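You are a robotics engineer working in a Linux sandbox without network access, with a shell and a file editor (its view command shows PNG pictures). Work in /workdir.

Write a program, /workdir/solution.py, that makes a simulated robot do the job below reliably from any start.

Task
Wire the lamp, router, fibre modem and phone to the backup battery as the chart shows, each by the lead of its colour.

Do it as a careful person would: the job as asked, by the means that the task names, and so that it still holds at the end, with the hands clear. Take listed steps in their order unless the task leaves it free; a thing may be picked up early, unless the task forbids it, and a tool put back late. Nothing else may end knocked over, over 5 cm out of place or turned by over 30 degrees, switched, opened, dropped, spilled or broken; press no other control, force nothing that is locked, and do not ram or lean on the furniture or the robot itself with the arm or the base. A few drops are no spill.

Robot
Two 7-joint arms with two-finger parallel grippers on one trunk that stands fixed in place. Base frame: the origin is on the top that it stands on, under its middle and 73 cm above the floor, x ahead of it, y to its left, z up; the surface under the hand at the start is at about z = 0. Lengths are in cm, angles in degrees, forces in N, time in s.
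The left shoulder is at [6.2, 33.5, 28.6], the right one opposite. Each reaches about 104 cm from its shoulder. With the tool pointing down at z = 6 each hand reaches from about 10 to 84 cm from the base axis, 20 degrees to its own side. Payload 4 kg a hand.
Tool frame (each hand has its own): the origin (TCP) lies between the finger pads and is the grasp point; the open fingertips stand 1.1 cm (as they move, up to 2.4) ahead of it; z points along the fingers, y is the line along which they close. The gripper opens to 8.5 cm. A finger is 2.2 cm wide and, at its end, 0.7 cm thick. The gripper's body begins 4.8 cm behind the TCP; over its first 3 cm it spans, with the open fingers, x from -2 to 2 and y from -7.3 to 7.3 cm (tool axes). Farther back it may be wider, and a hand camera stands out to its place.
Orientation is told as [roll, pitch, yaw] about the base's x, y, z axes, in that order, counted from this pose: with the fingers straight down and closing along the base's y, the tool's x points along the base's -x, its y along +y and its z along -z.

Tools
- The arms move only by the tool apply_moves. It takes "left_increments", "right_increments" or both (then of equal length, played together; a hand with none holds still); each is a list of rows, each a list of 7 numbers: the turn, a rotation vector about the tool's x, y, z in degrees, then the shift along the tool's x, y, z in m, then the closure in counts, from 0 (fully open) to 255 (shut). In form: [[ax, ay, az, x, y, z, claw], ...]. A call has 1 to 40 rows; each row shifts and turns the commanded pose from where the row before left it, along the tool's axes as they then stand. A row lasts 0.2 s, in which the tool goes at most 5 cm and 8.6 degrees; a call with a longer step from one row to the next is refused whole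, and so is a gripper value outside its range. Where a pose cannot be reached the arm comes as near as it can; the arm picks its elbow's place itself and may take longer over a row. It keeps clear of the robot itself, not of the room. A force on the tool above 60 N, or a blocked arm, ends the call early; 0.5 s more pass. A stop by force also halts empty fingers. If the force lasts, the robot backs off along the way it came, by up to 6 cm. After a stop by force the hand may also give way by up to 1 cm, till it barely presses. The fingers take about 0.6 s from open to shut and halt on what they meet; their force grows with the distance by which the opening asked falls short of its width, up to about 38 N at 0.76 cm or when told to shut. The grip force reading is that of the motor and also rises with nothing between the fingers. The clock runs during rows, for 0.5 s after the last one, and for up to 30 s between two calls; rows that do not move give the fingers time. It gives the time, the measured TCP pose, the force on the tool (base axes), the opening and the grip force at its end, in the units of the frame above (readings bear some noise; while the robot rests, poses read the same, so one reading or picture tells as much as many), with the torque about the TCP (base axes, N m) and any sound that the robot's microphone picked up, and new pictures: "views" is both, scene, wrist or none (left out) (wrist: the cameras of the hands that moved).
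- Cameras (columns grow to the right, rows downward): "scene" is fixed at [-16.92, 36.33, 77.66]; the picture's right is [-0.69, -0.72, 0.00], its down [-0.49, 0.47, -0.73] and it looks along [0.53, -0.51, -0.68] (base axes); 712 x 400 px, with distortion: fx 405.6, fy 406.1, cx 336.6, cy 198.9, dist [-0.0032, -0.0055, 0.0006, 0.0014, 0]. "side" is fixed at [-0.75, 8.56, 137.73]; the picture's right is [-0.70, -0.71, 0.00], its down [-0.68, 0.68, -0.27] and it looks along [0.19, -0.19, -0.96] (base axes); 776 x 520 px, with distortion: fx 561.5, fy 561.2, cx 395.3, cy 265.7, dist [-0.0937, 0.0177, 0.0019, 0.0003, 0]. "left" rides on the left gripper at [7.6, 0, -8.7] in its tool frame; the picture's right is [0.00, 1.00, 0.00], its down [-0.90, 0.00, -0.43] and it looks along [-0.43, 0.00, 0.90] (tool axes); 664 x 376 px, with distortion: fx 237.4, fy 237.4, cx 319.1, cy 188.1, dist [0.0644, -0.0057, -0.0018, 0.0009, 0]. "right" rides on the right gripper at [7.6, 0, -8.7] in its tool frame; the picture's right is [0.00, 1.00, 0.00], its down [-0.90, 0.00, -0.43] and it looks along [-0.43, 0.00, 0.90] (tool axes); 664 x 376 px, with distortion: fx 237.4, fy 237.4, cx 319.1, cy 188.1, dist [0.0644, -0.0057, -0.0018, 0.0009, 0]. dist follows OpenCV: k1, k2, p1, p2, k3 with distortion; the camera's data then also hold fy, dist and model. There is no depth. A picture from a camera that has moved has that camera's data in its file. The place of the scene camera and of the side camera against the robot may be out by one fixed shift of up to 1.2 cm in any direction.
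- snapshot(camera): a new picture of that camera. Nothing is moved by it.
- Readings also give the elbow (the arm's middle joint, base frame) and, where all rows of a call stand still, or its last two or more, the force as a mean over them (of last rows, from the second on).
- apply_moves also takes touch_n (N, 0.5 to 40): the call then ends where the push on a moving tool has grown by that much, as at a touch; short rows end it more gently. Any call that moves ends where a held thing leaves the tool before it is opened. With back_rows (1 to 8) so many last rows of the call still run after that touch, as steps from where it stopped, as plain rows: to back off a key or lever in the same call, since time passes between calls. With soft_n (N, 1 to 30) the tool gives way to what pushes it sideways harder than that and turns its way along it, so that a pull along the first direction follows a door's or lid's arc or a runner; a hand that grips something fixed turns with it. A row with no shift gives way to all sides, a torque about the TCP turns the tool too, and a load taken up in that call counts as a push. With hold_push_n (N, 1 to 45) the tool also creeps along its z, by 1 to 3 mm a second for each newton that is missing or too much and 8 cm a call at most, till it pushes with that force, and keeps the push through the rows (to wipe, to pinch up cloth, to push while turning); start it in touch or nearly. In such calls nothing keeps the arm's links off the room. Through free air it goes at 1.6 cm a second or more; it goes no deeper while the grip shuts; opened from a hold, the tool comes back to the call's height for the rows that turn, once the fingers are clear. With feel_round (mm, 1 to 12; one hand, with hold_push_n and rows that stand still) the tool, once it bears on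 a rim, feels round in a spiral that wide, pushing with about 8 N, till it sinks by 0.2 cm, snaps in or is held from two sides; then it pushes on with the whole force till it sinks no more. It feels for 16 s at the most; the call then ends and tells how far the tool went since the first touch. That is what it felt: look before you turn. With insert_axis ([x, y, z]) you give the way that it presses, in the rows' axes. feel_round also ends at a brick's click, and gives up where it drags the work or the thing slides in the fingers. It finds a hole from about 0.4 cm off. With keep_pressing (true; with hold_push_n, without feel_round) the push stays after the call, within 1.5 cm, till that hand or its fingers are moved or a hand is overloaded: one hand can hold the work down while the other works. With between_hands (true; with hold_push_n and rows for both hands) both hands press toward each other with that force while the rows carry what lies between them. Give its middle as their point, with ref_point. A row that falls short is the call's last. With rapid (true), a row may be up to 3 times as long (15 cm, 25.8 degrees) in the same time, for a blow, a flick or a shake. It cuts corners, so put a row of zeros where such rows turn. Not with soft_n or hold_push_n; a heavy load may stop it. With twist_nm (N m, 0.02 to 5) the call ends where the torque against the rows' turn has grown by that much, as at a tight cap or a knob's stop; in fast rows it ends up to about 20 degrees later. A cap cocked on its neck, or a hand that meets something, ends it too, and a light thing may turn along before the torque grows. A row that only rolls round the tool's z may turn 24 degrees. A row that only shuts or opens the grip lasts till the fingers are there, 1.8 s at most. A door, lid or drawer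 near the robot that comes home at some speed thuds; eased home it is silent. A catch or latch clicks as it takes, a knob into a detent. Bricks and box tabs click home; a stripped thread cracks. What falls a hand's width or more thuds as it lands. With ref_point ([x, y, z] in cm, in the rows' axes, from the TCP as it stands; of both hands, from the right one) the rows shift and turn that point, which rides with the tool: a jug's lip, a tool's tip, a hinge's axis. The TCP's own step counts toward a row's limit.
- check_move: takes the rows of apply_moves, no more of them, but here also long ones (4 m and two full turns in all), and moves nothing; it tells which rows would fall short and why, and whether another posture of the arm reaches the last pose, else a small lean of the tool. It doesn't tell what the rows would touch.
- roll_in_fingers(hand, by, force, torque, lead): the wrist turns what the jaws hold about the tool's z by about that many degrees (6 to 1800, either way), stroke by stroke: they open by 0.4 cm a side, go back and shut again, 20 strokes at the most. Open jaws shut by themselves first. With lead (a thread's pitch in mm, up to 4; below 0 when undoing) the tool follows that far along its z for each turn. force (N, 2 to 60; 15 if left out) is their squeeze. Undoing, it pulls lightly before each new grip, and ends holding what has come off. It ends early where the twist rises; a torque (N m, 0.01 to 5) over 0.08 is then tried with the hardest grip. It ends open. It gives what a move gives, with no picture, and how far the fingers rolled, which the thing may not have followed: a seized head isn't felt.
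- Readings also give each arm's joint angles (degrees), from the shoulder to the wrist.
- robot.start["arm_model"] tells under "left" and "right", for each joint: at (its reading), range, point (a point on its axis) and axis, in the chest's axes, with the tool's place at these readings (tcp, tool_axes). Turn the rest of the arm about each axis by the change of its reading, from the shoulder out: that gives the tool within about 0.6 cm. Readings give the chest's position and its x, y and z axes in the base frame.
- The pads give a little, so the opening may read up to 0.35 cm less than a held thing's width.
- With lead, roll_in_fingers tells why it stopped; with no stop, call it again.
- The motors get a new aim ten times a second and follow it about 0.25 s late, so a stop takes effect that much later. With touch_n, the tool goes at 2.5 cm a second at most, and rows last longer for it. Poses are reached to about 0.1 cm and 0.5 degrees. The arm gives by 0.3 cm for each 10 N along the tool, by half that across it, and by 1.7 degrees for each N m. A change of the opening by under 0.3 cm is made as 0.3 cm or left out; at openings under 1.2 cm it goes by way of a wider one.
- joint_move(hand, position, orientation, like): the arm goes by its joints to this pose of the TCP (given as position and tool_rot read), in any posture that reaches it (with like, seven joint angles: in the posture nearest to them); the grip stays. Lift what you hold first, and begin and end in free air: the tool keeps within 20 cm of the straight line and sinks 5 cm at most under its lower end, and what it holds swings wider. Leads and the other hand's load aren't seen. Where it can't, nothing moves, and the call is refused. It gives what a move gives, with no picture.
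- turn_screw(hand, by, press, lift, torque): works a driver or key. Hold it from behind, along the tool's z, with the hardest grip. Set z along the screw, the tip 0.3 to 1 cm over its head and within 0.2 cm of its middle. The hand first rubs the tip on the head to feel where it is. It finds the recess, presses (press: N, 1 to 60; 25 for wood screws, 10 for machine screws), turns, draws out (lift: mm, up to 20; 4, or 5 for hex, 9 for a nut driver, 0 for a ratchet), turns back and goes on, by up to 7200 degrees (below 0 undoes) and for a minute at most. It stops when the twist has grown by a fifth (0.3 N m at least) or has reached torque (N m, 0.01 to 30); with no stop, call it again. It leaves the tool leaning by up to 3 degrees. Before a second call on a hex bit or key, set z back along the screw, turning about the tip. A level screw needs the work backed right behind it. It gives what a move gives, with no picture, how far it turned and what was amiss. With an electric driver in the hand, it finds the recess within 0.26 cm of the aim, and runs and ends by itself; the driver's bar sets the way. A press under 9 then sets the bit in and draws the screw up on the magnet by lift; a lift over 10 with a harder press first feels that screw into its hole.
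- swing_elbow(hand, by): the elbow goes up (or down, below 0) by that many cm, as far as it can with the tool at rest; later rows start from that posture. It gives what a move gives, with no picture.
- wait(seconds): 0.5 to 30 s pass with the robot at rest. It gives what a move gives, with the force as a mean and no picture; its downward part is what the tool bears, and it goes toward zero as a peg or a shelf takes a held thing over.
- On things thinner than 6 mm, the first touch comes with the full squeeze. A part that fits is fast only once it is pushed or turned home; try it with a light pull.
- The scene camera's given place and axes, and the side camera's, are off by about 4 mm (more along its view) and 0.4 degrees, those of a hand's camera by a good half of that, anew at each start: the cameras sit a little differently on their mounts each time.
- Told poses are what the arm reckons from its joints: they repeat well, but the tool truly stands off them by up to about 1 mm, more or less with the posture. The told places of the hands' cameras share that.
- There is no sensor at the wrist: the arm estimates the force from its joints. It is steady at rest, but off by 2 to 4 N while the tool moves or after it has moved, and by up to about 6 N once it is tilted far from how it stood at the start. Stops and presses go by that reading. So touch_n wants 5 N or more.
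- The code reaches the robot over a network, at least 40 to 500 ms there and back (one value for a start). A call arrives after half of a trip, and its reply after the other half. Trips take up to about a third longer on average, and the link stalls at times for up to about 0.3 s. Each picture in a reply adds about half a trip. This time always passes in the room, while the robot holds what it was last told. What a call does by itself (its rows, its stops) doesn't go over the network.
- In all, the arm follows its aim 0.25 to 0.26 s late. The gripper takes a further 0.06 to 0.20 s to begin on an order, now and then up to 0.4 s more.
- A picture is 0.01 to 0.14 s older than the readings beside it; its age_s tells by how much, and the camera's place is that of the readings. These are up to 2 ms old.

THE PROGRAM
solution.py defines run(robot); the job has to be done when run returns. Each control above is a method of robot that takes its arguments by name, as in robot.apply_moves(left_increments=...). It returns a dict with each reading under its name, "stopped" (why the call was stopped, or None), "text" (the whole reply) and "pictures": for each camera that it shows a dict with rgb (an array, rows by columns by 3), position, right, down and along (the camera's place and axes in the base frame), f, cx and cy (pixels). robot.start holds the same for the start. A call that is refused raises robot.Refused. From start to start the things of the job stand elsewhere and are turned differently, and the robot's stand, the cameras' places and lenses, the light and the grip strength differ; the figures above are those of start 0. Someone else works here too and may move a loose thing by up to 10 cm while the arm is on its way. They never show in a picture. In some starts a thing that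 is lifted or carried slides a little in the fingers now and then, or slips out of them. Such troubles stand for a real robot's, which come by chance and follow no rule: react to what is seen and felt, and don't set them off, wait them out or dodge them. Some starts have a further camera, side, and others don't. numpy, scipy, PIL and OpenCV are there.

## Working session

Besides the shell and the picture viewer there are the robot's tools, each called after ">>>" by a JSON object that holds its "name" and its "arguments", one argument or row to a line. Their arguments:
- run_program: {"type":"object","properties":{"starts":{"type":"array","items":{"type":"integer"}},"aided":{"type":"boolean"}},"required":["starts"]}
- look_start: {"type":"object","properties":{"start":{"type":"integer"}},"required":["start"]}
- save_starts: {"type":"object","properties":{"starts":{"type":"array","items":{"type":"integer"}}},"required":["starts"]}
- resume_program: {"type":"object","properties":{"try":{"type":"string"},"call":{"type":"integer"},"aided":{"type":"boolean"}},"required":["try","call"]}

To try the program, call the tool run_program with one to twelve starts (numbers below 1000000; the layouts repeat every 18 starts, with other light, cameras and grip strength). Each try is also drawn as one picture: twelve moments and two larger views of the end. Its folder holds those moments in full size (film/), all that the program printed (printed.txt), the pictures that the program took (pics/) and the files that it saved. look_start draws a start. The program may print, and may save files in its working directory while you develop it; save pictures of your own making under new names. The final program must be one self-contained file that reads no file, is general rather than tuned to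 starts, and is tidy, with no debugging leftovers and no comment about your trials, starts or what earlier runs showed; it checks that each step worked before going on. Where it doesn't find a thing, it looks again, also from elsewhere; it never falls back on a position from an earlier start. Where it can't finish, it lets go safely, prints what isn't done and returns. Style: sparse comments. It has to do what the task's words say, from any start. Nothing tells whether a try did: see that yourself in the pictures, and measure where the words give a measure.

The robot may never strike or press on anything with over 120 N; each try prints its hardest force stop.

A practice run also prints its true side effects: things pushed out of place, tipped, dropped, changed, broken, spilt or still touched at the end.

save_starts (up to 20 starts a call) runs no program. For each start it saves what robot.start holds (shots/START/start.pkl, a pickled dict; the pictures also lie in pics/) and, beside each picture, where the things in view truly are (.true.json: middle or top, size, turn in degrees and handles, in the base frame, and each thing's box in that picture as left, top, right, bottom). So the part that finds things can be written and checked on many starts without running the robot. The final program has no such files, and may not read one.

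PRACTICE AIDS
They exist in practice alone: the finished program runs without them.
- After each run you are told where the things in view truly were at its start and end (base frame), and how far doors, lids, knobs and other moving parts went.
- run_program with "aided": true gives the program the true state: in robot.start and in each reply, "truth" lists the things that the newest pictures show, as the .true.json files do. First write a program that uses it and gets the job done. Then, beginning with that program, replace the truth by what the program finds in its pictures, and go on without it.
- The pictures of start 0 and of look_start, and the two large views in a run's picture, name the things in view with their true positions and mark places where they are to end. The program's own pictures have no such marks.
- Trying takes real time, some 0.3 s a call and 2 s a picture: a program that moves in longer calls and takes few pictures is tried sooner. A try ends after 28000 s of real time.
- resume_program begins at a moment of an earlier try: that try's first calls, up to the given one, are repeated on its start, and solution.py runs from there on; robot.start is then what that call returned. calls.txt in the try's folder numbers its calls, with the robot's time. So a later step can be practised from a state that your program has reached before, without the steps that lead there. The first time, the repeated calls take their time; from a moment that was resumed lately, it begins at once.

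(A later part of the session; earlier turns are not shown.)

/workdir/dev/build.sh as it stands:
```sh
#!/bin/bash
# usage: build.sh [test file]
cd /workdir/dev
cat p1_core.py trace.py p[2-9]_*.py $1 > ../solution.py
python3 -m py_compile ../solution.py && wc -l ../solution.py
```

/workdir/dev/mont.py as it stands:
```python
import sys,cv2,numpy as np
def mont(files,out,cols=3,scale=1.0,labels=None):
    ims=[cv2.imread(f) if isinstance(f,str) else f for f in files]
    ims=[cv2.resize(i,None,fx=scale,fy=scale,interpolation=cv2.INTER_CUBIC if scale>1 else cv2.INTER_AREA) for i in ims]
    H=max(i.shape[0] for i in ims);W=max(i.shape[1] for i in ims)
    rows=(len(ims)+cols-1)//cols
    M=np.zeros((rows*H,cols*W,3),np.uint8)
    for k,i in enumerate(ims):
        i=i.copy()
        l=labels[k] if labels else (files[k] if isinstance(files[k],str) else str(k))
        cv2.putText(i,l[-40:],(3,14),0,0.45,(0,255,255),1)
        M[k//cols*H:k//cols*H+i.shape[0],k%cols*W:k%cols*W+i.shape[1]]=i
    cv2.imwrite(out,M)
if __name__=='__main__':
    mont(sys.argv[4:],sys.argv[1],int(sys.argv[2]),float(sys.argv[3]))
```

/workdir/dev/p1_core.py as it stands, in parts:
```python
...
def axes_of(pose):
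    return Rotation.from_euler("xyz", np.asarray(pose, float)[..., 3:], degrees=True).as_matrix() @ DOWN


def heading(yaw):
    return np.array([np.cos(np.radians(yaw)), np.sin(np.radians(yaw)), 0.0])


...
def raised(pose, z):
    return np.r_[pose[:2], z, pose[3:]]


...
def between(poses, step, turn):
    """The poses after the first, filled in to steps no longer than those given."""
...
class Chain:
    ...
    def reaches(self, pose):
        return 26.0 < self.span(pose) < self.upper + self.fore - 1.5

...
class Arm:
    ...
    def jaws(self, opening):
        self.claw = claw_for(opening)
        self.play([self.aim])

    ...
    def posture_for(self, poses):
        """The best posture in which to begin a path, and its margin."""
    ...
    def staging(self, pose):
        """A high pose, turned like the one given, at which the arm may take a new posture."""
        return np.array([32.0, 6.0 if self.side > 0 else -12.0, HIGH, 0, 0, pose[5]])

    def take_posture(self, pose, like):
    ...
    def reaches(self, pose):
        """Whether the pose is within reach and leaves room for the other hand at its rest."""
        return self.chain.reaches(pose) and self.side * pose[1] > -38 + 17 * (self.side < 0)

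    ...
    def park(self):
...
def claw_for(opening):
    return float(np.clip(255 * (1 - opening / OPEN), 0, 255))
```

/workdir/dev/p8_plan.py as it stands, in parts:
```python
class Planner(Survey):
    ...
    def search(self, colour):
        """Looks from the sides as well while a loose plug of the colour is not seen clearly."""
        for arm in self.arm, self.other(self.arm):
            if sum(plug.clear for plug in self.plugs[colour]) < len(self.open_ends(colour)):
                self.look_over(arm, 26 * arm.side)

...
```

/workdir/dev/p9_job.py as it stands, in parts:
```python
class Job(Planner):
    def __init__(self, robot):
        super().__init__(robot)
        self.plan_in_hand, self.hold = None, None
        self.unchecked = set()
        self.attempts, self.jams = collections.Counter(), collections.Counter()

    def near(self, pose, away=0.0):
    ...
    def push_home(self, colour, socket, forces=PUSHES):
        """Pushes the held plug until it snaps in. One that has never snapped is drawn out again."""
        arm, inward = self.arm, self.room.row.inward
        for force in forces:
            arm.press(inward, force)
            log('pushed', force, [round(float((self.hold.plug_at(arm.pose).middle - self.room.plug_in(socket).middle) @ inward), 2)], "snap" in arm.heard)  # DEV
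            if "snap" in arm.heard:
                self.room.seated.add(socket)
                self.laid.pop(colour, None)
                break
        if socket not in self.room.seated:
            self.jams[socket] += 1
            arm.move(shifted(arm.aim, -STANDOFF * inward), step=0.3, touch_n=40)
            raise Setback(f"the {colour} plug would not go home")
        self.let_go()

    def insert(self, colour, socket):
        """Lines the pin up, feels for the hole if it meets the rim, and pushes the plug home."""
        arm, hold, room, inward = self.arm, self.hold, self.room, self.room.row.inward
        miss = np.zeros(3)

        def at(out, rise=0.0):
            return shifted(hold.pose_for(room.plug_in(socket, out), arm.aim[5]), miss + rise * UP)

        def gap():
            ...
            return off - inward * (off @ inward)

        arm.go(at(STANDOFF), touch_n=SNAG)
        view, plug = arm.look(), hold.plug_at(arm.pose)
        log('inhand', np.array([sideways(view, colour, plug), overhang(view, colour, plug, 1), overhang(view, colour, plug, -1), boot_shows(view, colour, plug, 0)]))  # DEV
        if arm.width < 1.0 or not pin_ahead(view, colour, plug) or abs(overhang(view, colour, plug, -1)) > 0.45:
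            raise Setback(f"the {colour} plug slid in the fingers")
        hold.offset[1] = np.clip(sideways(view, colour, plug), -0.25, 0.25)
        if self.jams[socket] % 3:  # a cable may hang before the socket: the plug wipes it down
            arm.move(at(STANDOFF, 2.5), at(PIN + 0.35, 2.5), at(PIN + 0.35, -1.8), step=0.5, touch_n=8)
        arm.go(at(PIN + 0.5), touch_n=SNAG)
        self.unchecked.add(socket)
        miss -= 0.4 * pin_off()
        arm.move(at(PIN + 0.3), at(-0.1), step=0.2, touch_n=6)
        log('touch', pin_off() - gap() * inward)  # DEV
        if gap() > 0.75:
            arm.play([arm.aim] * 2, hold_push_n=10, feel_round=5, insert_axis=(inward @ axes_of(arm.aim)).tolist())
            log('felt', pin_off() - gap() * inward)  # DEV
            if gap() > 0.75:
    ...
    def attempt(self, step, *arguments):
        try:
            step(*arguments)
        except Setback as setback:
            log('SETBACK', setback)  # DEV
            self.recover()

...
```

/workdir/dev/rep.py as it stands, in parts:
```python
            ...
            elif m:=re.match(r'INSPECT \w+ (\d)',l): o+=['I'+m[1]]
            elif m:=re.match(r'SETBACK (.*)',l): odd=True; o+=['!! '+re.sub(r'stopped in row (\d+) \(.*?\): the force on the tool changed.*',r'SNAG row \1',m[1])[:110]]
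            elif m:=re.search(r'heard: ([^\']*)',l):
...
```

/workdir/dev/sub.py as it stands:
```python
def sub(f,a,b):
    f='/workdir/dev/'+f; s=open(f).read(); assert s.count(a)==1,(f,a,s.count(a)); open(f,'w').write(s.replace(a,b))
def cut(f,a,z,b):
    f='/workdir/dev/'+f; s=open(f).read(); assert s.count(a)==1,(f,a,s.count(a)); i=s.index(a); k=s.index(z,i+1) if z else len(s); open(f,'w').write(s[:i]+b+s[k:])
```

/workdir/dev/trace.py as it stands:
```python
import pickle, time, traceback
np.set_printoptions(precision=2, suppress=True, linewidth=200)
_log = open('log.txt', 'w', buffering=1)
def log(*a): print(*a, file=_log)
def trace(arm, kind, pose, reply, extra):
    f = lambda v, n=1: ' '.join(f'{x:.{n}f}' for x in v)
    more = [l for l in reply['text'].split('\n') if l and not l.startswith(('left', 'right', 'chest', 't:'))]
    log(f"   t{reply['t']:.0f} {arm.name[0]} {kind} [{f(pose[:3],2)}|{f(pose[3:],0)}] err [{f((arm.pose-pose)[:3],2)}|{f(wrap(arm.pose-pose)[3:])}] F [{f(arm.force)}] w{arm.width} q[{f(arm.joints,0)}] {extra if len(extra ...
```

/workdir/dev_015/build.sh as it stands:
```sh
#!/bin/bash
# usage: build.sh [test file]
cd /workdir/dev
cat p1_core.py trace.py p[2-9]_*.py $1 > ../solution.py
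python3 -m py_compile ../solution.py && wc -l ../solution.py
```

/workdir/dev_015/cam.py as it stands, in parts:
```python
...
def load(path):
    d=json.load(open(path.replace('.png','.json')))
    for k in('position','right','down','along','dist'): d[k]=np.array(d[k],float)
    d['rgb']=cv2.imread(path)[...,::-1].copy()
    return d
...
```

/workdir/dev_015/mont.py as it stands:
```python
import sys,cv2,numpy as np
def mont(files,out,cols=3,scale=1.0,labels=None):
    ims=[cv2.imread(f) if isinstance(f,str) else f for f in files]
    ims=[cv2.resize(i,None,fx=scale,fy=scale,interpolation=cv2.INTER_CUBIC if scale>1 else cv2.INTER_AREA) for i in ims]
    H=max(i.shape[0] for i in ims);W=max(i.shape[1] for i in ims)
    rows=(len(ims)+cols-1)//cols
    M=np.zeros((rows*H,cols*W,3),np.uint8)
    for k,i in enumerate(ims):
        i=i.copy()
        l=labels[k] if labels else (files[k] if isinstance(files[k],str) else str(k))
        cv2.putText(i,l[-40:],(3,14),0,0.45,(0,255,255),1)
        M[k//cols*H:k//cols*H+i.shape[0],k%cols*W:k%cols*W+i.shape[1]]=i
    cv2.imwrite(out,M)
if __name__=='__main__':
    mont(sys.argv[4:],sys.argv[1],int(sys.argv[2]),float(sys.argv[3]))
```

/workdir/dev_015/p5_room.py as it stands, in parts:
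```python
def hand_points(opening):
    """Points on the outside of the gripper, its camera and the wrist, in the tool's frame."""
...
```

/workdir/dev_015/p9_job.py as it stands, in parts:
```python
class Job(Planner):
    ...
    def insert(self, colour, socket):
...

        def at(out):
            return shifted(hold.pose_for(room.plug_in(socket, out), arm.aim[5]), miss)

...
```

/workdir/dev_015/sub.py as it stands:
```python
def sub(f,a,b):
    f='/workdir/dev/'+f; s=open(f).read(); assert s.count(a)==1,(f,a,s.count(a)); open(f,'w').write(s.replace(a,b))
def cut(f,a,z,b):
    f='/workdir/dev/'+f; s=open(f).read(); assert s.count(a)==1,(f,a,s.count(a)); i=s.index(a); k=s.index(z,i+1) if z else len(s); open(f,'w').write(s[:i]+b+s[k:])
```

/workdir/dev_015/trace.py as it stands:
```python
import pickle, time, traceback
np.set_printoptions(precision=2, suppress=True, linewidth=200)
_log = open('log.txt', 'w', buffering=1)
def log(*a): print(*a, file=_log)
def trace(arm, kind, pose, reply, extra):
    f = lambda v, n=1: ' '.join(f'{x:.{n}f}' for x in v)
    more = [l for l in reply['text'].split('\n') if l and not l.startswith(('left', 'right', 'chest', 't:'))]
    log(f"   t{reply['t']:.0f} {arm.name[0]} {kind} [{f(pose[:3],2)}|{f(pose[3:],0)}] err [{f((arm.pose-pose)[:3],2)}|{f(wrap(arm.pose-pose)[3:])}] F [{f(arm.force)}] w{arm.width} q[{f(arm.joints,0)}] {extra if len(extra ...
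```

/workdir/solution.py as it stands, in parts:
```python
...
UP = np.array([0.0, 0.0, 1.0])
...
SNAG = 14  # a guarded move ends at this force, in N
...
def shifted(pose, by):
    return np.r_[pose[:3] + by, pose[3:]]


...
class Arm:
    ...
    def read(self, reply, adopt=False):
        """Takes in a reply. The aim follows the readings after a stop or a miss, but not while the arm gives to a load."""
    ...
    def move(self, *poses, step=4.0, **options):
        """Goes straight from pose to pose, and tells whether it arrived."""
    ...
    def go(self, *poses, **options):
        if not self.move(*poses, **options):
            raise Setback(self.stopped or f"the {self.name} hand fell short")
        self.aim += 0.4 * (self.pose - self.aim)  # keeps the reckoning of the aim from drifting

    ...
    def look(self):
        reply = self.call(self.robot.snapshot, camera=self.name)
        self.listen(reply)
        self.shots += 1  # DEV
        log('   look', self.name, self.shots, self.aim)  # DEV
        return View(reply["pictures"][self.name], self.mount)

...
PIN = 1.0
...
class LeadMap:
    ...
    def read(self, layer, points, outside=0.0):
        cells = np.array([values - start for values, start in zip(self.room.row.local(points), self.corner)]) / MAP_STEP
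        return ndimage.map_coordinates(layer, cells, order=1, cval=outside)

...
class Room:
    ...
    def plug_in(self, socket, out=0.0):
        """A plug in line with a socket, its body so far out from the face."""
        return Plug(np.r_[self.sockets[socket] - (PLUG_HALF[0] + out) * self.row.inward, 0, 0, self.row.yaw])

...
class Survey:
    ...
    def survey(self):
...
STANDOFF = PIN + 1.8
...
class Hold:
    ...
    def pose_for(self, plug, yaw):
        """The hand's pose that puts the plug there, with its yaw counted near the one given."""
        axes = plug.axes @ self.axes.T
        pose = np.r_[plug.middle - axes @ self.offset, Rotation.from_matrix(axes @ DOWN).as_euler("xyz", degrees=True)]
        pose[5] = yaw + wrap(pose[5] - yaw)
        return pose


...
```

View /workdir/view/m.png

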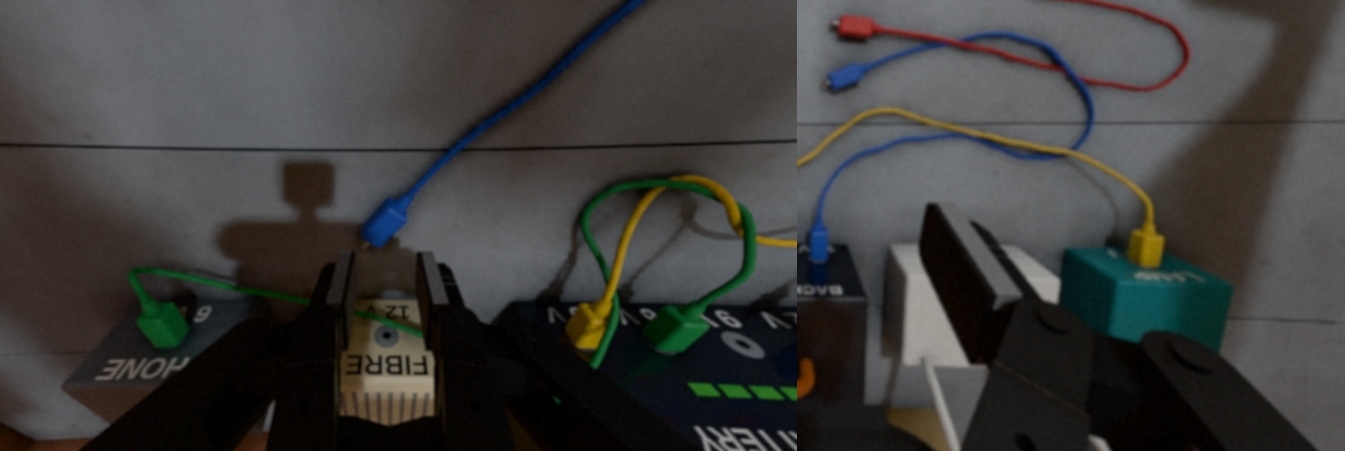

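```bash
cd /workdir; python3 - <<'E'
exec(open('/workdir/dev/sub.py').read())
sub('p9_job.py','''        if self.jams[socket] % 3:  # a cable may hang before the socket: the plug wipes it down
            arm.move(at(STANDOFF, 2.5), at(PIN + 0.35, 2.5), at(PIN + 0.35, -1.8), step=0.5, touch_n=8)
''','''        if self.jams[socket] % 3:
            self.wipe(at(STANDOFF))
''')
sub('p9_job.py','''        def at(out, rise=0.0):
            return shifted(hold.pose_for(room.plug_in(socket, out), arm.aim[5]), miss + rise * UP)''','''        def at(out):
            return shifted(hold.pose_for(room.plug_in(socket, out), arm.aim[5]), miss)''')
sub('p9_job.py','''    def insert(self, colour, socket):''','''    def wipe(self, start):
        """Draws the held plug's pin down the face beside its socket, to sweep off a cable that may hang there."""
        arm, row = self.arm, self.room.row
        top = shifted(start, 2.5 * UP + 0.9 * row.along)
        arm.go(top, touch_n=SNAG)
        arm.move(shifted(top, (STANDOFF - PIN + 0.4) * row.inward), step=0.2, touch_n=6)
        arm.move(shifted(arm.aim, -0.05 * row.inward), shifted(arm.aim, -0.05 * row.inward - 4.7 * UP), step=0.5, touch_n=10)
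        arm.look()  # DEV
        arm.go(shifted(arm.aim, -1.5 * row.inward), start, touch_n=SNAG)
        arm.look()  # DEV

    def insert(self, colour, socket):''')
E
python3 dev/resume.py 018_start59 6 30472 | head -1; cat > dev/t_extra.py <<'E'

def _work(self):
    self.wiring = self.survey()
    self.jams[6] = 1
    self.attempts.update(red=9)
    self.attempt(self.connect_next)
    self.arm.look()
Job.work = _work
E
cat dev/t_extra.py >> solution.py
```

```text
1653 ../solution.pyException ignored on flushing sys.stdout:
BrokenPipeError: [Errno 32] Broken pipe
```

>>> {"name": "resume_program", "arguments": {
  "try": "018_start59",
  "call": 213
}}

```text
start 59: the program ran to its end; ended at 593 s after 37 calls; force stops 0; side effects: none; picture: runs/024_start59/film.png
truly, at the start (base frame, cm): yellow lead middle [31.8, -27.1, 0.4]; yellow plug middle [33.1, -10.6, 0.8], turned -102.0 degrees; yellow plug middle [38.3, -11.6, 0.8], turned -76.0 degrees; red lead middle [25.4, 19.9, 0.5]; red plug middle [19.6, 4.3, 0.8], turned 45.0 degrees; red plug middle [24.7, 3.1, 0.8], turned -100.0 degrees; blue lead middle [26.7, 19.8, 0.3]; blue plug middle [29.1, 2.4, 0.8], turned 102.0 degrees; blue plug middle [34.1, 5.9, 0.8], turned 123.0 degrees; green lead middle [33.2, -25.0, 0.4]; green plug middle [21.5, -13.2, 0.8], turned 154.0 degrees; green plug middle [25.6, -10.0, 0.8], turned 146.0 degrees
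truly, at the end (base frame, cm): yellow lead middle [37.0, 5.5, 1.6]; yellow plug middle [45.0, 29.5, 3.5], turned 61.0 degrees; yellow plug middle [45.0, -15.0, 3.5], turned 23.0 degrees; red lead middle [26.3, 6.8, 0.3]; red plug middle [18.2, 3.3, 0.8], turned -167.0 degrees; red plug middle [25.0, -16.6, 0.8], turned -137.0 degrees; blue lead middle [30.7, -12.0, 1.2]; blue plug middle [45.0, -28.5, 3.5], turned 77.0 degrees; blue plug middle [45.0, 0.0, 3.5], turned -174.0 degrees; green lead middle [42.3, -23.8, 2.6]; green plug middle [45.0, -10.0, 3.5], turned -115.0 degrees; green plug middle [45.0, -43.5, 3.5], turned -66.0 degrees
Not done: the red lead is not plugged into the battery; the red lead is not plugged into its device
```

```bash
cd /workdir; sed 's/q\[[^]]*\]//; s/: the force on the tool changed.*/ TOUCH/' runs/024_start59/log.txt | grep -A20 "^inhand" | cut -c1-180
```

```text
inhand [-0.05  0.07 -0.17  1.  ]
   t558 l play [41.60 -27.54 7.90|0 -11 -0] err [0.08 0.03 0.04|-0.1 -0.2 -0.1] F [1.7 0.7 -1.4] w1.61  {'touch_n': 14} 
   t561 l play [43.80 -27.54 7.90|0 -11 -0] err [-0.31 -0.03 0.00|0.0 0.2 0.2] F [-2.9 -0.7 -0.6] w1.61  {'touch_n': 6} 
   t564 l play [43.75 -27.54 3.20|0 -11 -0] err [-0.25 -0.04 0.06|-0.1 0.2 0.1] F [-3.2 -1.2 0.9] w1.61  {'touch_n': 10} 
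   look left 8 [ 43.75 -27.54   3.2    0.2  -11.    -0.13]
   t566 l play [41.60 -28.44 5.40|0 -11 -0] err [-0.05 0.03 0.09|-0.1 0.1 0.2] F [1.0 0.2 0.8] w1.61  {'touch_n': 14} 
   look left 9 [ 41.58 -28.43   5.44   0.16 -10.96  -0.04]
   t568 l play [42.90 -28.44 5.40|0 -11 -0] err [-0.02 0.05 -0.05|-0.1 0.1 0.2] F [0.6 0.0 0.9] w1.61  {'touch_n': 14} 
   t570 l play [44.50 -28.46 5.42|0 -11 -0] err [-0.82 -0.06 0.01|0.1 0.4 0.0] F [2.5 1.7 -0.6] w1.61  {'touch_n': 6} ["stopped in row 9 (left hand) TOUCH
touch [-0.73 -0.07  0.01]
   t573 l play [46.53 -28.46 5.42|0 -11 -0] err [-2.07 -0.06 -0.00|0.3 0.8 -0.2] F [1.1 1.5 0.5] w1.61  {'touch_n': 28} ['heard: snap', "stopped in row 12 (left hand) TOUCH
pushed 28 [0.03] True
   t574 l play [44.26 -28.46 5.42|0 -11 -0] err [0.16 -0.06 -0.01|0.0 -0.1 -0.2] F [3.6 0.2 0.9] w2.76   
   t578 l play [39.96 -28.47 10.88|0 -11 -0] err [0.19 -0.03 0.03|0.0 -0.1 -0.2] F [2.9 -1.1 -1.2] w2.76  {'touch_n': 14} 
   look left 10 [ 39.96 -28.47  10.88   0.2  -11.    -0.13]
seated [-0.23] f1.00
   look left 11 [ 39.96 -28.47  10.88   0.2  -11.    -0.13]
   t579 l play [39.96 -28.47 12.00|0 -11 -0] err [0.22 -0.03 0.04|0.0 -0.1 -0.2] F [2.4 0.1 -0.7] w2.76  {'touch_n': 14} 
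   t589 l play [32.00 -18.48 31.00|0 0 -0] err [0.12 0.01 0.02|-0.1 -0.1 -0.0] F [1.3 -0.9 -0.7] w2.76  {'touch_n': 14} 
   t593 l joint [32.00 38.00 31.00|0 0 100] err [0.02 -0.01 -0.02|0.0 0.1 0.2] F [1.5 0.0 0.1] w2.76  [-10.  -6.   0. 111.   0.  74.  90.] 
```

```bash
cd /workdir; python3 - <<'E'
exec(open('/workdir/dev/sub.py').read())
sub('p9_job.py','''        arm.move(shifted(arm.aim, -0.05 * row.inward), shifted(arm.aim, -0.05 * row.inward - 4.7 * UP), step=0.5, touch_n=10)
        arm.look()  # DEV
        arm.go(shifted(arm.aim, -1.5 * row.inward), start, touch_n=SNAG)
        arm.look()  # DEV
''','''        arm.move(shifted(arm.aim, -4.7 * UP), step=0.5, touch_n=10)
        arm.go(shifted(arm.aim, -1.5 * row.inward), start, touch_n=SNAG)
''')
sub('p9_job.py','''STANDOFF - PIN + 0.4) * row.inward''','''STANDOFF - PIN + 0.35) * row.inward''')
sub('p9_job.py','''        if self.jams[socket] % 3:
            self.wipe(at(STANDOFF))''','''        if socket in self.jammed:
            self.wipe(at(STANDOFF))''')
sub('p9_job.py','''            self.jams[socket] += 1
''','''            self.jammed.add(socket)
''')
sub('p9_job.py','''        self.unchecked = set()
        self.attempts, self.jams = collections.Counter(), collections.Counter()
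''','''        self.unchecked, self.jammed = set(), set()
        self.attempts = collections.Counter()
''')
E
python3 dev/rep.py 016 36 | cut -c1-60 | sed -n '1,14p'
```

```text
== start 36 L 0 [] t 1253 All four leads are plugged in.
0 B0 direct R (36,-4,-101) l11b14 g-.19,-.07 ih-.01,-.13,-.0
1 Y3 direct R (35,-30,74) l8 g.01 ih-.02,.17,-.03 T-.80 FELT
2 Y4 direct L (32,-23,32) l11^ z0.98 p-5 g.09,-.19 !! SNAG r
3 Y4 direct L (33,-17,17) l11^ g.15,-.07 !! SNAG row 2
4 Y4 direct L (31,-15,18) l11b20 g-.15,-.31 !! SNAG row 2
5 Y4 tug L (26,-14,43) l0
6 Y4 direct L (20,-11,12) l11 g.07,-.03 ih-.02,.05 T-.68 P28
7 G7 direct R (24,-2,99) l11^ g.19,-.27 ih-.06,.25,-.25 T-.8
8 G9 tug_other R (27,5,-91) l0 10.7s
9 G2 tug L (27,-1,113) l30 31.2s
10 G2 direct L (20,-4,117) l11 g-.05,-.05 ih-.02,.27,-.13 T-
11 B6 direct R (31,-3,-93) l8^ g.07,-.05 ih-.35,-.17 T-1.62 
12 R1 tug L (37,-30,-29) l15 !! the red lead is not where it
```

```bash
cd /workdir; python3 dev/resume.py 016_start36 11 03472
```

```text
1651 ../solution.py
call 320 t ('755', 'l')
319 755.2 s apply_moves
320 755.3 s snapshot
321 756.5 s apply_moves
```

>>> {"name": "resume_program", "arguments": {
  "try": "016_start36",
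  "call": 320
}}

```text
start 36: the program ran to its end; ended at 1581 s after 677 calls; force stops 0; side effects: none; picture: runs/025_start36/film.png
truly, at the start (base frame, cm): yellow lead middle [24.5, -41.9, 0.4]; yellow plug middle [30.6, -25.7, 0.8], turned -118.0 degrees; yellow plug middle [34.7, -29.6, 0.8], turned -106.0 degrees; red lead middle [29.3, 6.4, 0.3]; red plug middle [27.3, -10.1, 0.8], turned 94.0 degrees; red plug middle [32.5, -10.0, 0.8], turned 84.0 degrees; blue lead middle [35.7, 12.7, 0.3]; blue plug middle [31.0, -2.9, 0.8], turned -147.0 degrees; blue plug middle [36.1, -3.9, 0.8], turned 68.0 degrees; green lead middle [24.2, -33.9, 0.3]; green plug middle [14.6, -20.1, 0.8], turned 146.0 degrees; green plug middle [19.3, -18.0, 0.8], turned 171.0 degrees
truly, at the end (base frame, cm): yellow lead middle [29.6, 2.3, 1.3]; yellow plug middle [40.0, 24.5, 3.5], turned 66.0 degrees; yellow plug middle [39.7, -20.0, 3.4], turned -18.0 degrees; red lead middle [23.3, -16.5, 2.0]; red plug middle [40.0, -10.0, 3.5], turned 90.0 degrees; red plug middle [32.8, -10.7, 0.9], turned -152.0 degrees; blue lead middle [24.9, -19.1, 1.2]; blue plug middle [40.0, -33.5, 3.5], turned -103.0 degrees; blue plug middle [40.0, -5.0, 3.5], turned 102.0 degrees; green lead middle [37.1, -27.2, 2.0]; green plug middle [39.9, -15.0, 3.4], turned 177.0 degrees; green plug middle [40.0, -48.5, 3.5], turned 116.0 degrees; glass slat middle [-15.0, -41.2, 5.6], turned -90.0 degrees; glass slat middle [-20.5, -41.2, 5.6], turned -90.0 degrees; glass slat middle [-26.0, -41.2, 5.6], turned -90.0 degrees
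Trouble: the left hand fell short
Not done: the red lead is not plugged into its device
```

```bash
cd /workdir; python3 dev/rep.py 025 | cut -c1-260
```

```text
== start 36 L 0 [] t 1580 Trouble: the left hand fell short
Not done: the red lead is not plugged into its device
0 B6 direct R (31,-3,-93) l8^ g.01,.05 ih-.37,-.15,-.07 T-.80 FELT-.41,-.13,.04 P28:-.08 P40:-.03 P40:-.01 !! the blue plug would not go home I6 Sf0.00
1 R1 tug L (27,-30,-21) l0
2 R1 direct R (29,-27,-125) l11 g.05,.01 ih.04,.19,.01 T-.82 FELT-.47,.16,-.19 P28:.12* S.11
3 B6 direct R (35,-34,-31) l8b-7 g-.25,.05 ih-.04,-.27,.03 T-.63 P28:.13* S I6 S-.19 P28:.02
4 R9 tug_other R (29,-16,117) l0
5 R5 tug L (21,-13,13) l0 !! the left hand fell short
6 !! the table could not be looked over
7 !! the table could not be looked over
8 !! the table could not be looked over
9 !! the table could not be looked over
10 !! the table could not be looked over
11 !! the table could not be looked over
12 !! the table could not be looked over
13 !! the table could not be looked over
14 !! the table could not be looked over
15 !! the table could not be looked over
16 !! the table could not be looked over
17 !! the table could not be looked over
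18 !! the table could not be looked over
19 !! the table could not be looked over
20 !! the table could not be looked over
21 !! the table could not be looked over
22 !! the table could not be looked over
23 !! the table could not be looked over
24 !! the table could not be looked over
25 !! the table could not be looked over
26 !! the table could not be looked over
27 !! the table could not be looked over
28 !! the table could not be looked over
29 !! the table could not be looked over
30 !! the table could not be looked over
31 !! the table could not be looked over
32 !! the table could not be looked over
33 !! the table could not be looked over
34 !! the table could not be looked over
35 !! the table could not be looked over
36 !! the table could not be looked over
37 !! the table could not be looked over
38 !! the table could not be looked over
39 !! the table could not be looked over
40 !! the table could not be looked over
41 !! the table could not be looked over
42 !! the table could not be looked over
43 !! the table could not be looked over
44 !! the table could not be looked over
45 !! the table could not be looked over
46 !! the table could not be looked over
47 !! the table could not be looked over
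48 !! the table could not be looked over
49 !! the table could not be looked over
50 !! the table could not be looked over
51 !! the table could not be looked over
52 !! the table could not be looked over
53 !! the table could not be looked over
54 !! the table could not be looked over
55 !! the table could not be looked over
```

```bash
cd /workdir; python3 - <<'E'
import re
L=open('runs/025_start36/log.txt').read().split('\nROUND')
for r,n in ((6,-14),(7,0)):
    ls=L[r].split('\n')
    for l in (ls[n:] if n else ls[:6]): print(l[:330])
    print('--')
E
```

```text
   t1137 r joint [34.00 -56.00 31.00|0 0 -90] err [0.00 0.03 -0.04|0.1 0.1 -0.2] F [-0.8 0.2 -0.9] w8.52 q[-41 8 -1 97 0 75 129] [-39.   7.   0.  98.   0.  75. 129.] 
   t1141 l play [21.00 -13.26 12.93|0 0 13] err [0.05 -0.06 0.09|-0.1 -0.1 -0.2] F [-0.9 -1.9 -0.1] w1.96 q[50 40 -36 92 27 56 72]  
   look left 6 [ 21.02 -13.28  12.97  -0.04  -0.04  13.01]
   t1145 l play [20.99 -13.21 4.93|0 0 13] err [-0.04 -0.02 0.03|-0.2 0.0 -0.1] F [-0.7 -0.3 0.3] w1.96 q[52 47 -32 97 32 46 68] {'touch_n': 10} 
   t1147 l play [20.99 -13.21 2.43|0 0 13] err [-0.01 -0.04 0.06|-0.2 -0.1 -0.1] F [-0.4 -0.6 1.8] w1.96 q[53 49 -30 98 34 42 67] {'touch_n': 8} 
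   t1148 l play [20.99 -13.21 2.43|0 0 13] err [-0.02 -0.03 0.05|-0.2 -0.1 -0.1] F [-0.5 -0.5 1.4] w0.33 q[54 49 -30 98 34 42 67]  
   t1152 l play [21.00 -13.26 6.43|0 0 13] err [0.06 0.03 0.17|-0.2 -0.1 -0.1] F [-0.1 0.2 -0.1] w0.33 q[52 45 -33 96 31 48 69] {'touch_n': 14} 
   t1158 l play [11.37 -21.55 8.50|0 0 17] err [0.76 0.72 0.05|-0.2 0.0 -0.1] F [0.9 -0.9 1.2] w0.33 q[66 49 -32 83 29 56 58] {'touch_n': 14} 
SETBACK the left hand fell short
   t1159 l play [12.10 -20.83 8.55|-0 -0 17] err [0.02 0.01 0.01|0.0 0.1 -0.1] F [0.7 -0.8 1.3] w0.33 q[66 49 -32 83 28 56 58] {'touch_n': 14} 
   t1162 l play [12.10 -20.83 4.48|-0 -0 17] err [-0.01 0.01 -0.02|0.0 0.1 -0.1] F [-1.1 -2.4 0.8] w0.33 q[67 52 -30 85 30 51 56] {'touch_n': 14} 
   t1164 l play [12.10 -20.83 2.58|-0 -0 17] err [-0.06 -0.17 0.67|-0.3 0.2 -0.2] F [-1.2 -1.6 2.5] w0.33 q[67 53 -30 85 31 50 56] {'touch_n': 7} ["stopped in row 5 (left hand): the force on the tool changed by as much as was asked; the commanded pose now lies on the row's line, as far along as the tool got"]
   t1165 l play [12.10 -20.83 3.24|-0 -0 17] err [0.05 -0.02 -0.12|0.0 -0.2 -0.2] F [0.4 -1.0 -0.8] w2.04 q[67 53 -29 85 31 50 56]  
   t1168 l play [12.09 -20.82 8.74|-0 -0 17] err [-0.00 0.02 -0.12|0.1 -0.2 -0.2] F [-0.7 -0.1 -0.5] w2.04 q[66 49 -32 83 29 57 58] {'touch_n': 14} 
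--

   t1168 l play [12.09 -20.82 12.00|-0 -0 17] err [-0.00 -0.02 -2.95|0.0 -0.2 -0.2] F [-0.5 0.4 -0.4] w2.04 q[66 48 -32 83 29 57 58] {'touch_n': 14} 
look failed the left hand fell short
   t1169 l play [12.09 -20.84 12.00|-0 -0 17] err [0.00 0.03 -2.98|0.0 0.0 0.0] F [-0.7 0.5 -0.7] w2.04 q[66 48 -32 83 29 57 58] {'touch_n': 14} 
look failed the left hand fell short
   t1170 l play [12.09 -20.81 12.00|-0 -0 17] err [0.00 0.00 -2.97|0.0 0.0 0.0] F [-0.7 0.6 -0.7] w2.04 q[66 48 -32 83 29 57 58] {'touch_n': 14} 
--
```

```bash
cd /workdir; grep -n "116[89]\.\|1170\." runs/025_start36/calls.txt | head; cat > solution.py <<'E'
import numpy as np
def run(robot):
    for rows in ([[0,0,0,0,0,-0.04,190]], [[0,0,0,0.03,-0.03,0,190]], [[0,0,0,-0.04,0,0,190],[0,0,0,0,0,-0.04,190],[0,0,0,0,0,-0.2,190]]):
        r=robot.check_move(left_increments=rows)
        print(r['text'][:600]); print({k:v for k,v in r.items() if k not in('text','pictures')})
E
```

```text
497:497 1168.4 s apply_moves
498:498 1169.2 s apply_moves
499:499 1170.0 s apply_moves
500:500 1170.8 s apply_moves
```

>>> {"name": "resume_program", "arguments": {
  "try": "025_start36",
  "call": 497
}}

```text
start 36: the program ran to its end; ended at 1161 s after 3 calls; force stops 0; side effects: none; picture: runs/026_start36/film.png
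truly, at the start (base frame, cm): yellow lead middle [24.5, -41.9, 0.4]; yellow plug middle [30.6, -25.7, 0.8], turned -118.0 degrees; yellow plug middle [34.7, -29.6, 0.8], turned -106.0 degrees; red lead middle [29.3, 6.4, 0.3]; red plug middle [27.3, -10.1, 0.8], turned 94.0 degrees; red plug middle [32.5, -10.0, 0.8], turned 84.0 degrees; blue lead middle [35.7, 12.7, 0.3]; blue plug middle [31.0, -2.9, 0.8], turned -147.0 degrees; blue plug middle [36.1, -3.9, 0.8], turned 68.0 degrees; green lead middle [24.2, -33.9, 0.3]; green plug middle [14.6, -20.1, 0.8], turned 146.0 degrees; green plug middle [19.3, -18.0, 0.8], turned 171.0 degrees
truly, at the end (base frame, cm): yellow lead middle [29.7, 2.5, 1.3]; yellow plug middle [40.0, 24.5, 3.5], turned 54.0 degrees; yellow plug middle [39.7, -20.0, 3.4], turned -26.0 degrees; red lead middle [23.3, -13.6, 2.0]; red plug middle [39.9, -10.1, 3.5], turned 93.0 degrees; red plug middle [38.8, -11.7, 1.0], turned -175.0 degrees; blue lead middle [25.0, -19.1, 1.1]; blue plug middle [40.0, -33.5, 3.5], turned -116.0 degrees; blue plug middle [40.0, -5.0, 3.5], turned 104.0 degrees; green lead middle [37.5, -27.1, 2.3]; green plug middle [40.0, -15.0, 3.6], turned -21.0 degrees; green plug middle [40.0, -48.5, 3.5], turned 109.0 degrees; glass slat middle [-15.0, -41.2, 5.6], turned -90.0 degrees
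every row is in reach
{'stopped': None, 'every row is in reach': ''}
every row is in reach
{'stopped': None, 'every row is in reach': ''}
every row is in reach
{'stopped': None, 'every row is in reach': ''}
```

```bash
cd /workdir; cat > solution.py <<'E'
import numpy as np
def run(robot):
    def show(r): print({k:r.get(k) for k in ('left_position','left_tool_rot','left_joint angles','left_elbow','right_position','right_elbow','stopped')})
    show(robot.start)
    for k in range(2):
        rows=[[0,0,0,0,0,-0.04,190]]
        print(robot.check_move(left_increments=rows)['text'][:400])
        r=robot.apply_moves(left_increments=rows,touch_n=14); show(r)
    robot.snapshot(camera='scene'); robot.snapshot(camera='left')
E
```

```text
(no output)
```

>>> {"name": "resume_program", "arguments": {
  "try": "025_start36",
  "call": 497
}}

```text
start 36: the program ran to its end; ended at 1166 s after 6 calls; force stops 0; side effects: none; picture: runs/027_start36/film.png
truly, at the start (base frame, cm): yellow lead middle [24.5, -41.9, 0.4]; yellow plug middle [30.6, -25.7, 0.8], turned -118.0 degrees; yellow plug middle [34.7, -29.6, 0.8], turned -106.0 degrees; red lead middle [29.3, 6.4, 0.3]; red plug middle [27.3, -10.1, 0.8], turned 94.0 degrees; red plug middle [32.5, -10.0, 0.8], turned 84.0 degrees; blue lead middle [35.7, 12.7, 0.3]; blue plug middle [31.0, -2.9, 0.8], turned -147.0 degrees; blue plug middle [36.1, -3.9, 0.8], turned 68.0 degrees; green lead middle [24.2, -33.9, 0.3]; green plug middle [14.6, -20.1, 0.8], turned 146.0 degrees; green plug middle [19.3, -18.0, 0.8], turned 171.0 degrees
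truly, at the end (base frame, cm): yellow lead middle [29.7, 2.5, 1.3]; yellow plug middle [40.0, 24.5, 3.5], turned 54.0 degrees; yellow plug middle [39.7, -20.0, 3.4], turned -26.0 degrees; red lead middle [23.3, -13.6, 2.0]; red plug middle [39.9, -10.1, 3.5], turned 93.0 degrees; red plug middle [38.8, -11.7, 1.0], turned -175.0 degrees; blue lead middle [25.0, -19.1, 1.1]; blue plug middle [40.0, -33.5, 3.5], turned -116.0 degrees; blue plug middle [40.0, -5.0, 3.5], turned 104.0 degrees; green lead middle [37.5, -27.1, 2.3]; green plug middle [40.0, -15.0, 3.6], turned -21.0 degrees; green plug middle [40.0, -48.5, 3.5], turned 109.0 degrees
{'left_position': [20.0, -14.53, 11.57], 'left_tool_rot': [0.1, -1.1, 14.2], 'left_joint angles': [52.9, 42.2, -35.3, 91.3, 29.2, 56.2, 67.8], 'left_elbow': [23.4, 11.09, 60.01], 'right_position': [34.0, -55.97, 30.97], 'right_elbow': [10.28, -37.29, 70.21], 'stopped': None}
every row is in reach
{'left_position': [19.96, -14.6, 15.57], 'left_tool_rot': [0.1, -1.1, 14.2], 'left_joint angles': [52.0, 39.2, -37.1, 88.4, 26.9, 61.6, 69.6], 'left_elbow': [22.7, 12.69, 61.39], 'right_position': [34.0, -55.97, 30.97], 'right_elbow': [10.28, -37.29, 70.21], 'stopped': None}
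every row is in reach
{'left_position': [19.89, -14.58, 19.61], 'left_tool_rot': [0.1, -1.1, 14.2], 'left_joint angles': [51.4, 36.5, -38.6, 84.9, 24.9, 67.4, 71.4], 'left_elbow': [21.91, 14.1, 62.6], 'right_position': [34.0, -55.97, 30.97], 'right_elbow': [10.28, -37.29, 70.21], 'stopped': None}
```

```bash
cd /workdir; cat > dev/t_probe.py <<'E'

def run(robot):
    job = Job(robot)
    L, R = job.left, job.right
    R.park()
    L.take_posture(np.array([24., -10, 31, 0, 0, 13]), np.array([50, 30, -36, 70, 20, 76, 72.]))
    L.jaws(2.0)
    L.move(np.array([21., -13.26, 8.5, 0, 0, 13]))
    print(L.joints, R.joints)
    def ask(arm, *poses):
        path = between([arm.aim, *poses], 1.0, 7.0)[:40]
        r = robot.check_move(**{arm.name + '_increments': arm.rows(path)})
        return r['text'][:420]
    print(ask(L, np.array([11.37, -21.55, 8.5, 0, 0, 17])))
    L.move(np.array([11.37, -21.55, 8.5, 0, 0, 17]), touch_n=14)
    print(L.pose, L.joints)
    print(ask(L, raised(L.aim, 12)))
    print(ask(L, shifted(L.aim, [4, 0, 0]), shifted(L.aim, [4, 0, 10])))
    L.look(); robot.snapshot(camera='scene')
E
bash dev/build.sh t_probe.py
```

```text
1652 ../solution.py
```

>>> {"name": "run_program", "arguments": {
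  "starts": [36]
}}

```text
start 36: the program ran to its end; ended at 15 s after 10 calls; force stops 0; side effects: none; picture: runs/028_start36/film.png
truly, at the start (base frame, cm): yellow lead middle [24.5, -41.9, 0.4]; yellow plug middle [30.6, -25.7, 0.8], turned -118.0 degrees; yellow plug middle [34.7, -29.6, 0.8], turned -106.0 degrees; red lead middle [29.3, 6.4, 0.3]; red plug middle [27.3, -10.1, 0.8], turned 94.0 degrees; red plug middle [32.5, -10.0, 0.8], turned 84.0 degrees; blue lead middle [35.7, 12.7, 0.3]; blue plug middle [31.0, -2.9, 0.8], turned -147.0 degrees; blue plug middle [36.1, -3.9, 0.8], turned 68.0 degrees; green lead middle [24.2, -33.9, 0.3]; green plug middle [14.6, -20.1, 0.8], turned 146.0 degrees; green plug middle [19.3, -18.0, 0.8], turned 171.0 degrees
truly, at the end (base frame, cm): yellow lead middle [24.5, -41.9, 0.4]; yellow plug middle [30.6, -25.7, 0.8], turned -118.0 degrees; yellow plug middle [34.7, -29.6, 0.8], turned -106.0 degrees; red lead middle [29.3, 6.4, 0.3]; red plug middle [27.3, -10.1, 0.8], turned 94.0 degrees; red plug middle [32.5, -10.0, 0.8], turned 84.0 degrees; blue lead middle [35.7, 12.7, 0.3]; blue plug middle [31.0, -2.9, 0.8], turned -147.0 degrees; blue plug middle [36.1, -3.9, 0.8], turned 68.0 degrees; green lead middle [24.2, -33.9, 0.3]; green plug middle [14.6, -20.1, 0.8], turned 146.0 degrees; green plug middle [19.3, -18.0, 0.8], turned 171.0 degrees; glass slat middle [-15.0, -41.2, 5.6], turned -90.0 degrees; glass slat middle [-20.5, -41.2, 5.6], turned -90.0 degrees; glass slat middle [-26.0, -41.2, 5.6], turned -90.0 degrees
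[ 51.4  43.7 -33.4  95.2  29.7  50.2  70. ] [   9.6   11.2   59.6   98.6   -9.8   75.9 -128.3]
left hand would fall short: row 13 (row 13: the arm would meet the other arm; short by 1.0 cm and 0.0 degrees; no clear posture reaches the last pose from here; it does with the tool turned by [-14.0, -4.0, 0.0] degrees about the base axes)
[ 12.26 -20.78   8.49   0.1    0.    16.7 ] [ 65.8  48.8 -31.6  82.8  28.1  56.5  59. ]
left hand would fall short: row 1, 2, 3, 4 (row 1: the arm would meet the other arm; short by 0.5 cm and 0.0 degrees; no clear posture reaches the last pose from here; it does with the tool turned by [-14.0, -4.0, 0.0] degrees about the base axes)
every row is in reach
```

```bash
cd /workdir; cat > dev/t_probe.py <<'E'

import re
def run(robot):
    job = Job(robot)
    out = []
    for arm in job.arms:
        other = job.other(arm)
        other.park()
        arm.claw = claw_for(2.0)
        for yaw in range(-150, 181, 30):
            start = np.array([26., -arm.side * 14, 16, 0, 0, yaw])
            like, ease = arm.posture_for([arm.staging(start), start, np.array([14., -arm.side * 20, 8, 0, 0, yaw])])
            if ease < 0.1:
                continue
            try:
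                arm.take_posture(arm.staging(start), like)
                arm.claw = claw_for(2.0)
                arm.go(start)
            except Setback as s:
                continue
            for name, goal in ('other', other.chain.shoulder[:2]), ('mast', np.array([2., 0])), ('own', arm.chain.shoulder[:2]):
                for z in 2.5, 8.5, 13:
                    for angle in (0, 35, 70) if name != 'mast' else (-40, 0, 40):
                        s = np.sign(goal[1]) or 1
                        way = heading(-s * angle)
                        a = np.r_[goal + 24 * way[:2], z, 0, 0, yaw]
                        b = np.r_[goal + 6 * way[:2], z, 0, 0, yaw]
                        if not arm.chain.reaches(a):
                            continue
                        path = [a] + between([a, b], 0.5, 7.0)
                        t = robot.check_move(**{arm.name + '_increments': arm.rows(path)})['text']
                        m = re.search(r'\(row (\d+): ([^;]*);', t)
                        if m:
                            p = path[int(m[1]) - 1]
                            pts = p[:3] + hand_points(2.0) @ axes_of(p).T
                            out.append((arm.name, name, yaw, z, angle, int(m[1]), m[2], p.tolist(), np.linalg.norm(pts[:, :2] - goal, axis=1).min(), np.linalg.norm(p[:2] - goal)))
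                        else:
                            out.append((arm.name, name, yaw, z, angle, 99, t[:30], b.tolist(), 0, 6))
    pickle.dump(out, open('keepout.pkl', 'wb'))
E
bash dev/build.sh t_probe.py
```

```text
1672 ../solution.py
```

>>> {"name": "run_program", "arguments": {
  "starts": [36]
}}

```text
start 36: the program ran to its end; ended at 259 s after 529 calls; force stops 0; side effects: none; picture: runs/029_start36/film.png
truly, at the start (base frame, cm): yellow lead middle [24.5, -41.9, 0.4]; yellow plug middle [30.6, -25.7, 0.8], turned -118.0 degrees; yellow plug middle [34.7, -29.6, 0.8], turned -106.0 degrees; red lead middle [29.3, 6.4, 0.3]; red plug middle [27.3, -10.1, 0.8], turned 94.0 degrees; red plug middle [32.5, -10.0, 0.8], turned 84.0 degrees; blue lead middle [35.7, 12.7, 0.3]; blue plug middle [31.0, -2.9, 0.8], turned -147.0 degrees; blue plug middle [36.1, -3.9, 0.8], turned 68.0 degrees; green lead middle [24.2, -33.9, 0.3]; green plug middle [14.6, -20.1, 0.8], turned 146.0 degrees; green plug middle [19.3, -18.0, 0.8], turned 171.0 degrees
truly, at the end (base frame, cm): yellow lead middle [24.5, -41.9, 0.4]; yellow plug middle [30.6, -25.7, 0.8], turned -118.0 degrees; yellow plug middle [34.7, -29.6, 0.8], turned -106.0 degrees; red lead middle [29.3, 6.4, 0.3]; red plug middle [27.3, -10.1, 0.8], turned 94.0 degrees; red plug middle [32.5, -10.0, 0.8], turned 84.0 degrees; blue lead middle [35.7, 12.7, 0.3]; blue plug middle [31.0, -2.9, 0.8], turned -147.0 degrees; blue plug middle [36.1, -3.9, 0.8], turned 68.0 degrees; green lead middle [24.2, -33.9, 0.3]; green plug middle [14.6, -20.1, 0.8], turned 146.0 degrees; green plug middle [19.3, -18.0, 0.8], turned 171.0 degrees
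```

```bash
cd /workdir; python3 - <<'E'
import pickle,collections,numpy as np
o=pickle.load(open('runs/029_start36/keepout.pkl','rb'))
g=collections.defaultdict(list)
for a,n,yaw,z,ang,row,why,p,d,dt in o: g[a,n,why[:40]].append((d,dt,yaw,z,ang,row))
for k,v in sorted(g.items()):
    v=np.array(v); v2=v[v[:,5]>1]
    print(k,len(v),len(v2), *( ['hand',np.percentile(v2[:,0],[0,50,90,100]).round(1),'tcp',np.percentile(v2[:,1],[0,50,90,100]).round(1)] if len(v2) else []))
E
```

```text
('left', 'mast', 'every row is in reach') 57 57 hand [0. 0. 0. 0.] tcp [6. 6. 6. 6.]
('left', 'mast', "the arm would meet the robot's body") 20 20 hand [0.6 1.2 1.9 2.5] tcp [6.  7.  7.6 8.5]
('left', 'other', 'the arm would meet the other arm') 41 41 hand [3.1 4.7 6.4 6.9] tcp [ 9.5 11.5 13.5 15.5]
('left', 'other', "the arm would meet the robot's body") 47 47 hand [3.1 4.7 5.1 6.4] tcp [10.  11.5 14.5 14.5]
('left', 'own', 'joint 4 at its end (1 is at the shoulder') 64 64 hand [ 6.3 10.9 14.2 14.8] tcp [16.5 18.5 20.5 20.5]
('left', 'own', 'joint 4, 7 at its end (1 is at the shoul') 2 2 hand [10.1 11.7 12.9 13.2] tcp [16.5 18.5 20.1 20.5]
('right', 'mast', 'every row is in reach') 57 57 hand [0. 0. 0. 0.] tcp [6. 6. 6. 6.]
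('right', 'mast', "the arm would meet the robot's body") 20 20 hand [0.5 1.2 1.9 2.5] tcp [6.  7.  7.6 8.5]
('right', 'other', 'the arm would meet the other arm') 51 29 hand [3.5 4.9 6.3 7.3] tcp [ 9.5 11.5 14.5 15.5]
('right', 'other', "the arm would meet the robot's body") 37 37 hand [3.1 4.9 5.3 6.4] tcp [10.  11.5 14.4 15. ]
('right', 'own', 'joint 4 at its end (1 is at the shoulder') 62 62 hand [ 6.3 10.7 13.8 14.3] tcp [16.5 17.2 20.  20.5]
('right', 'own', 'joint 4, 7 at its end (1 is at the shoul') 4 4 hand [10.1 13.4 13.9 14. ] tcp [16.5 20.2 20.5 20.5]
```

```bash
cd /workdir; python3 - <<'E'
exec(open('/workdir/dev/lib.py').read())
for p in [12.26,-20.78,8.5,0,0,17],[12.09,-20.82,9.05,0,0,17],[11.37,-21.55,8.5,0,0,17]:
    p=np.array(p,float); pts=p[:3]+hand_points(1.6)@axes_of(p).T
    d=np.linalg.norm(pts[:,:2]-[6.2,-33.5],axis=1); print(d.min().round(2),pts[d.argmin()].round(1))
import pickle
o=pickle.load(open('runs/029_start36/keepout.pkl','rb'))
for r in sorted([r for r in o if r[1]=='other' and r[5]>1],key=lambda r:-r[8])[:10]: print(r[0],r[2:5],r[6][15:],round(r[8],1),round(r[9],1))
E
```

```text
7.62 [  3.3 -26.4  16. ]
7.65 [  3.2 -26.5  16.6]
7.33 [  2.4 -27.2  16. ]
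right (-120, 13, 70) eet the other arm 7.3 13.0
left (120, 13, 70) eet the other arm 6.9 12.5
right (-120, 8.5, 70) eet the other arm 6.9 12.5
left (30, 13, 70) eet the other arm 6.6 14.5
right (-30, 13, 70) eet the other arm 6.6 14.5
left (180, 8.5, 0) eet the other arm 6.5 12.5
left (-150, 8.5, 0) eet the other arm 6.4 12.5
left (150, 8.5, 0) eet the other arm 6.4 12.5
left (120, 2.5, 70) eet the robot's body 6.4 12.0
left (120, 8.5, 70) eet the other arm 6.4 12.0
```

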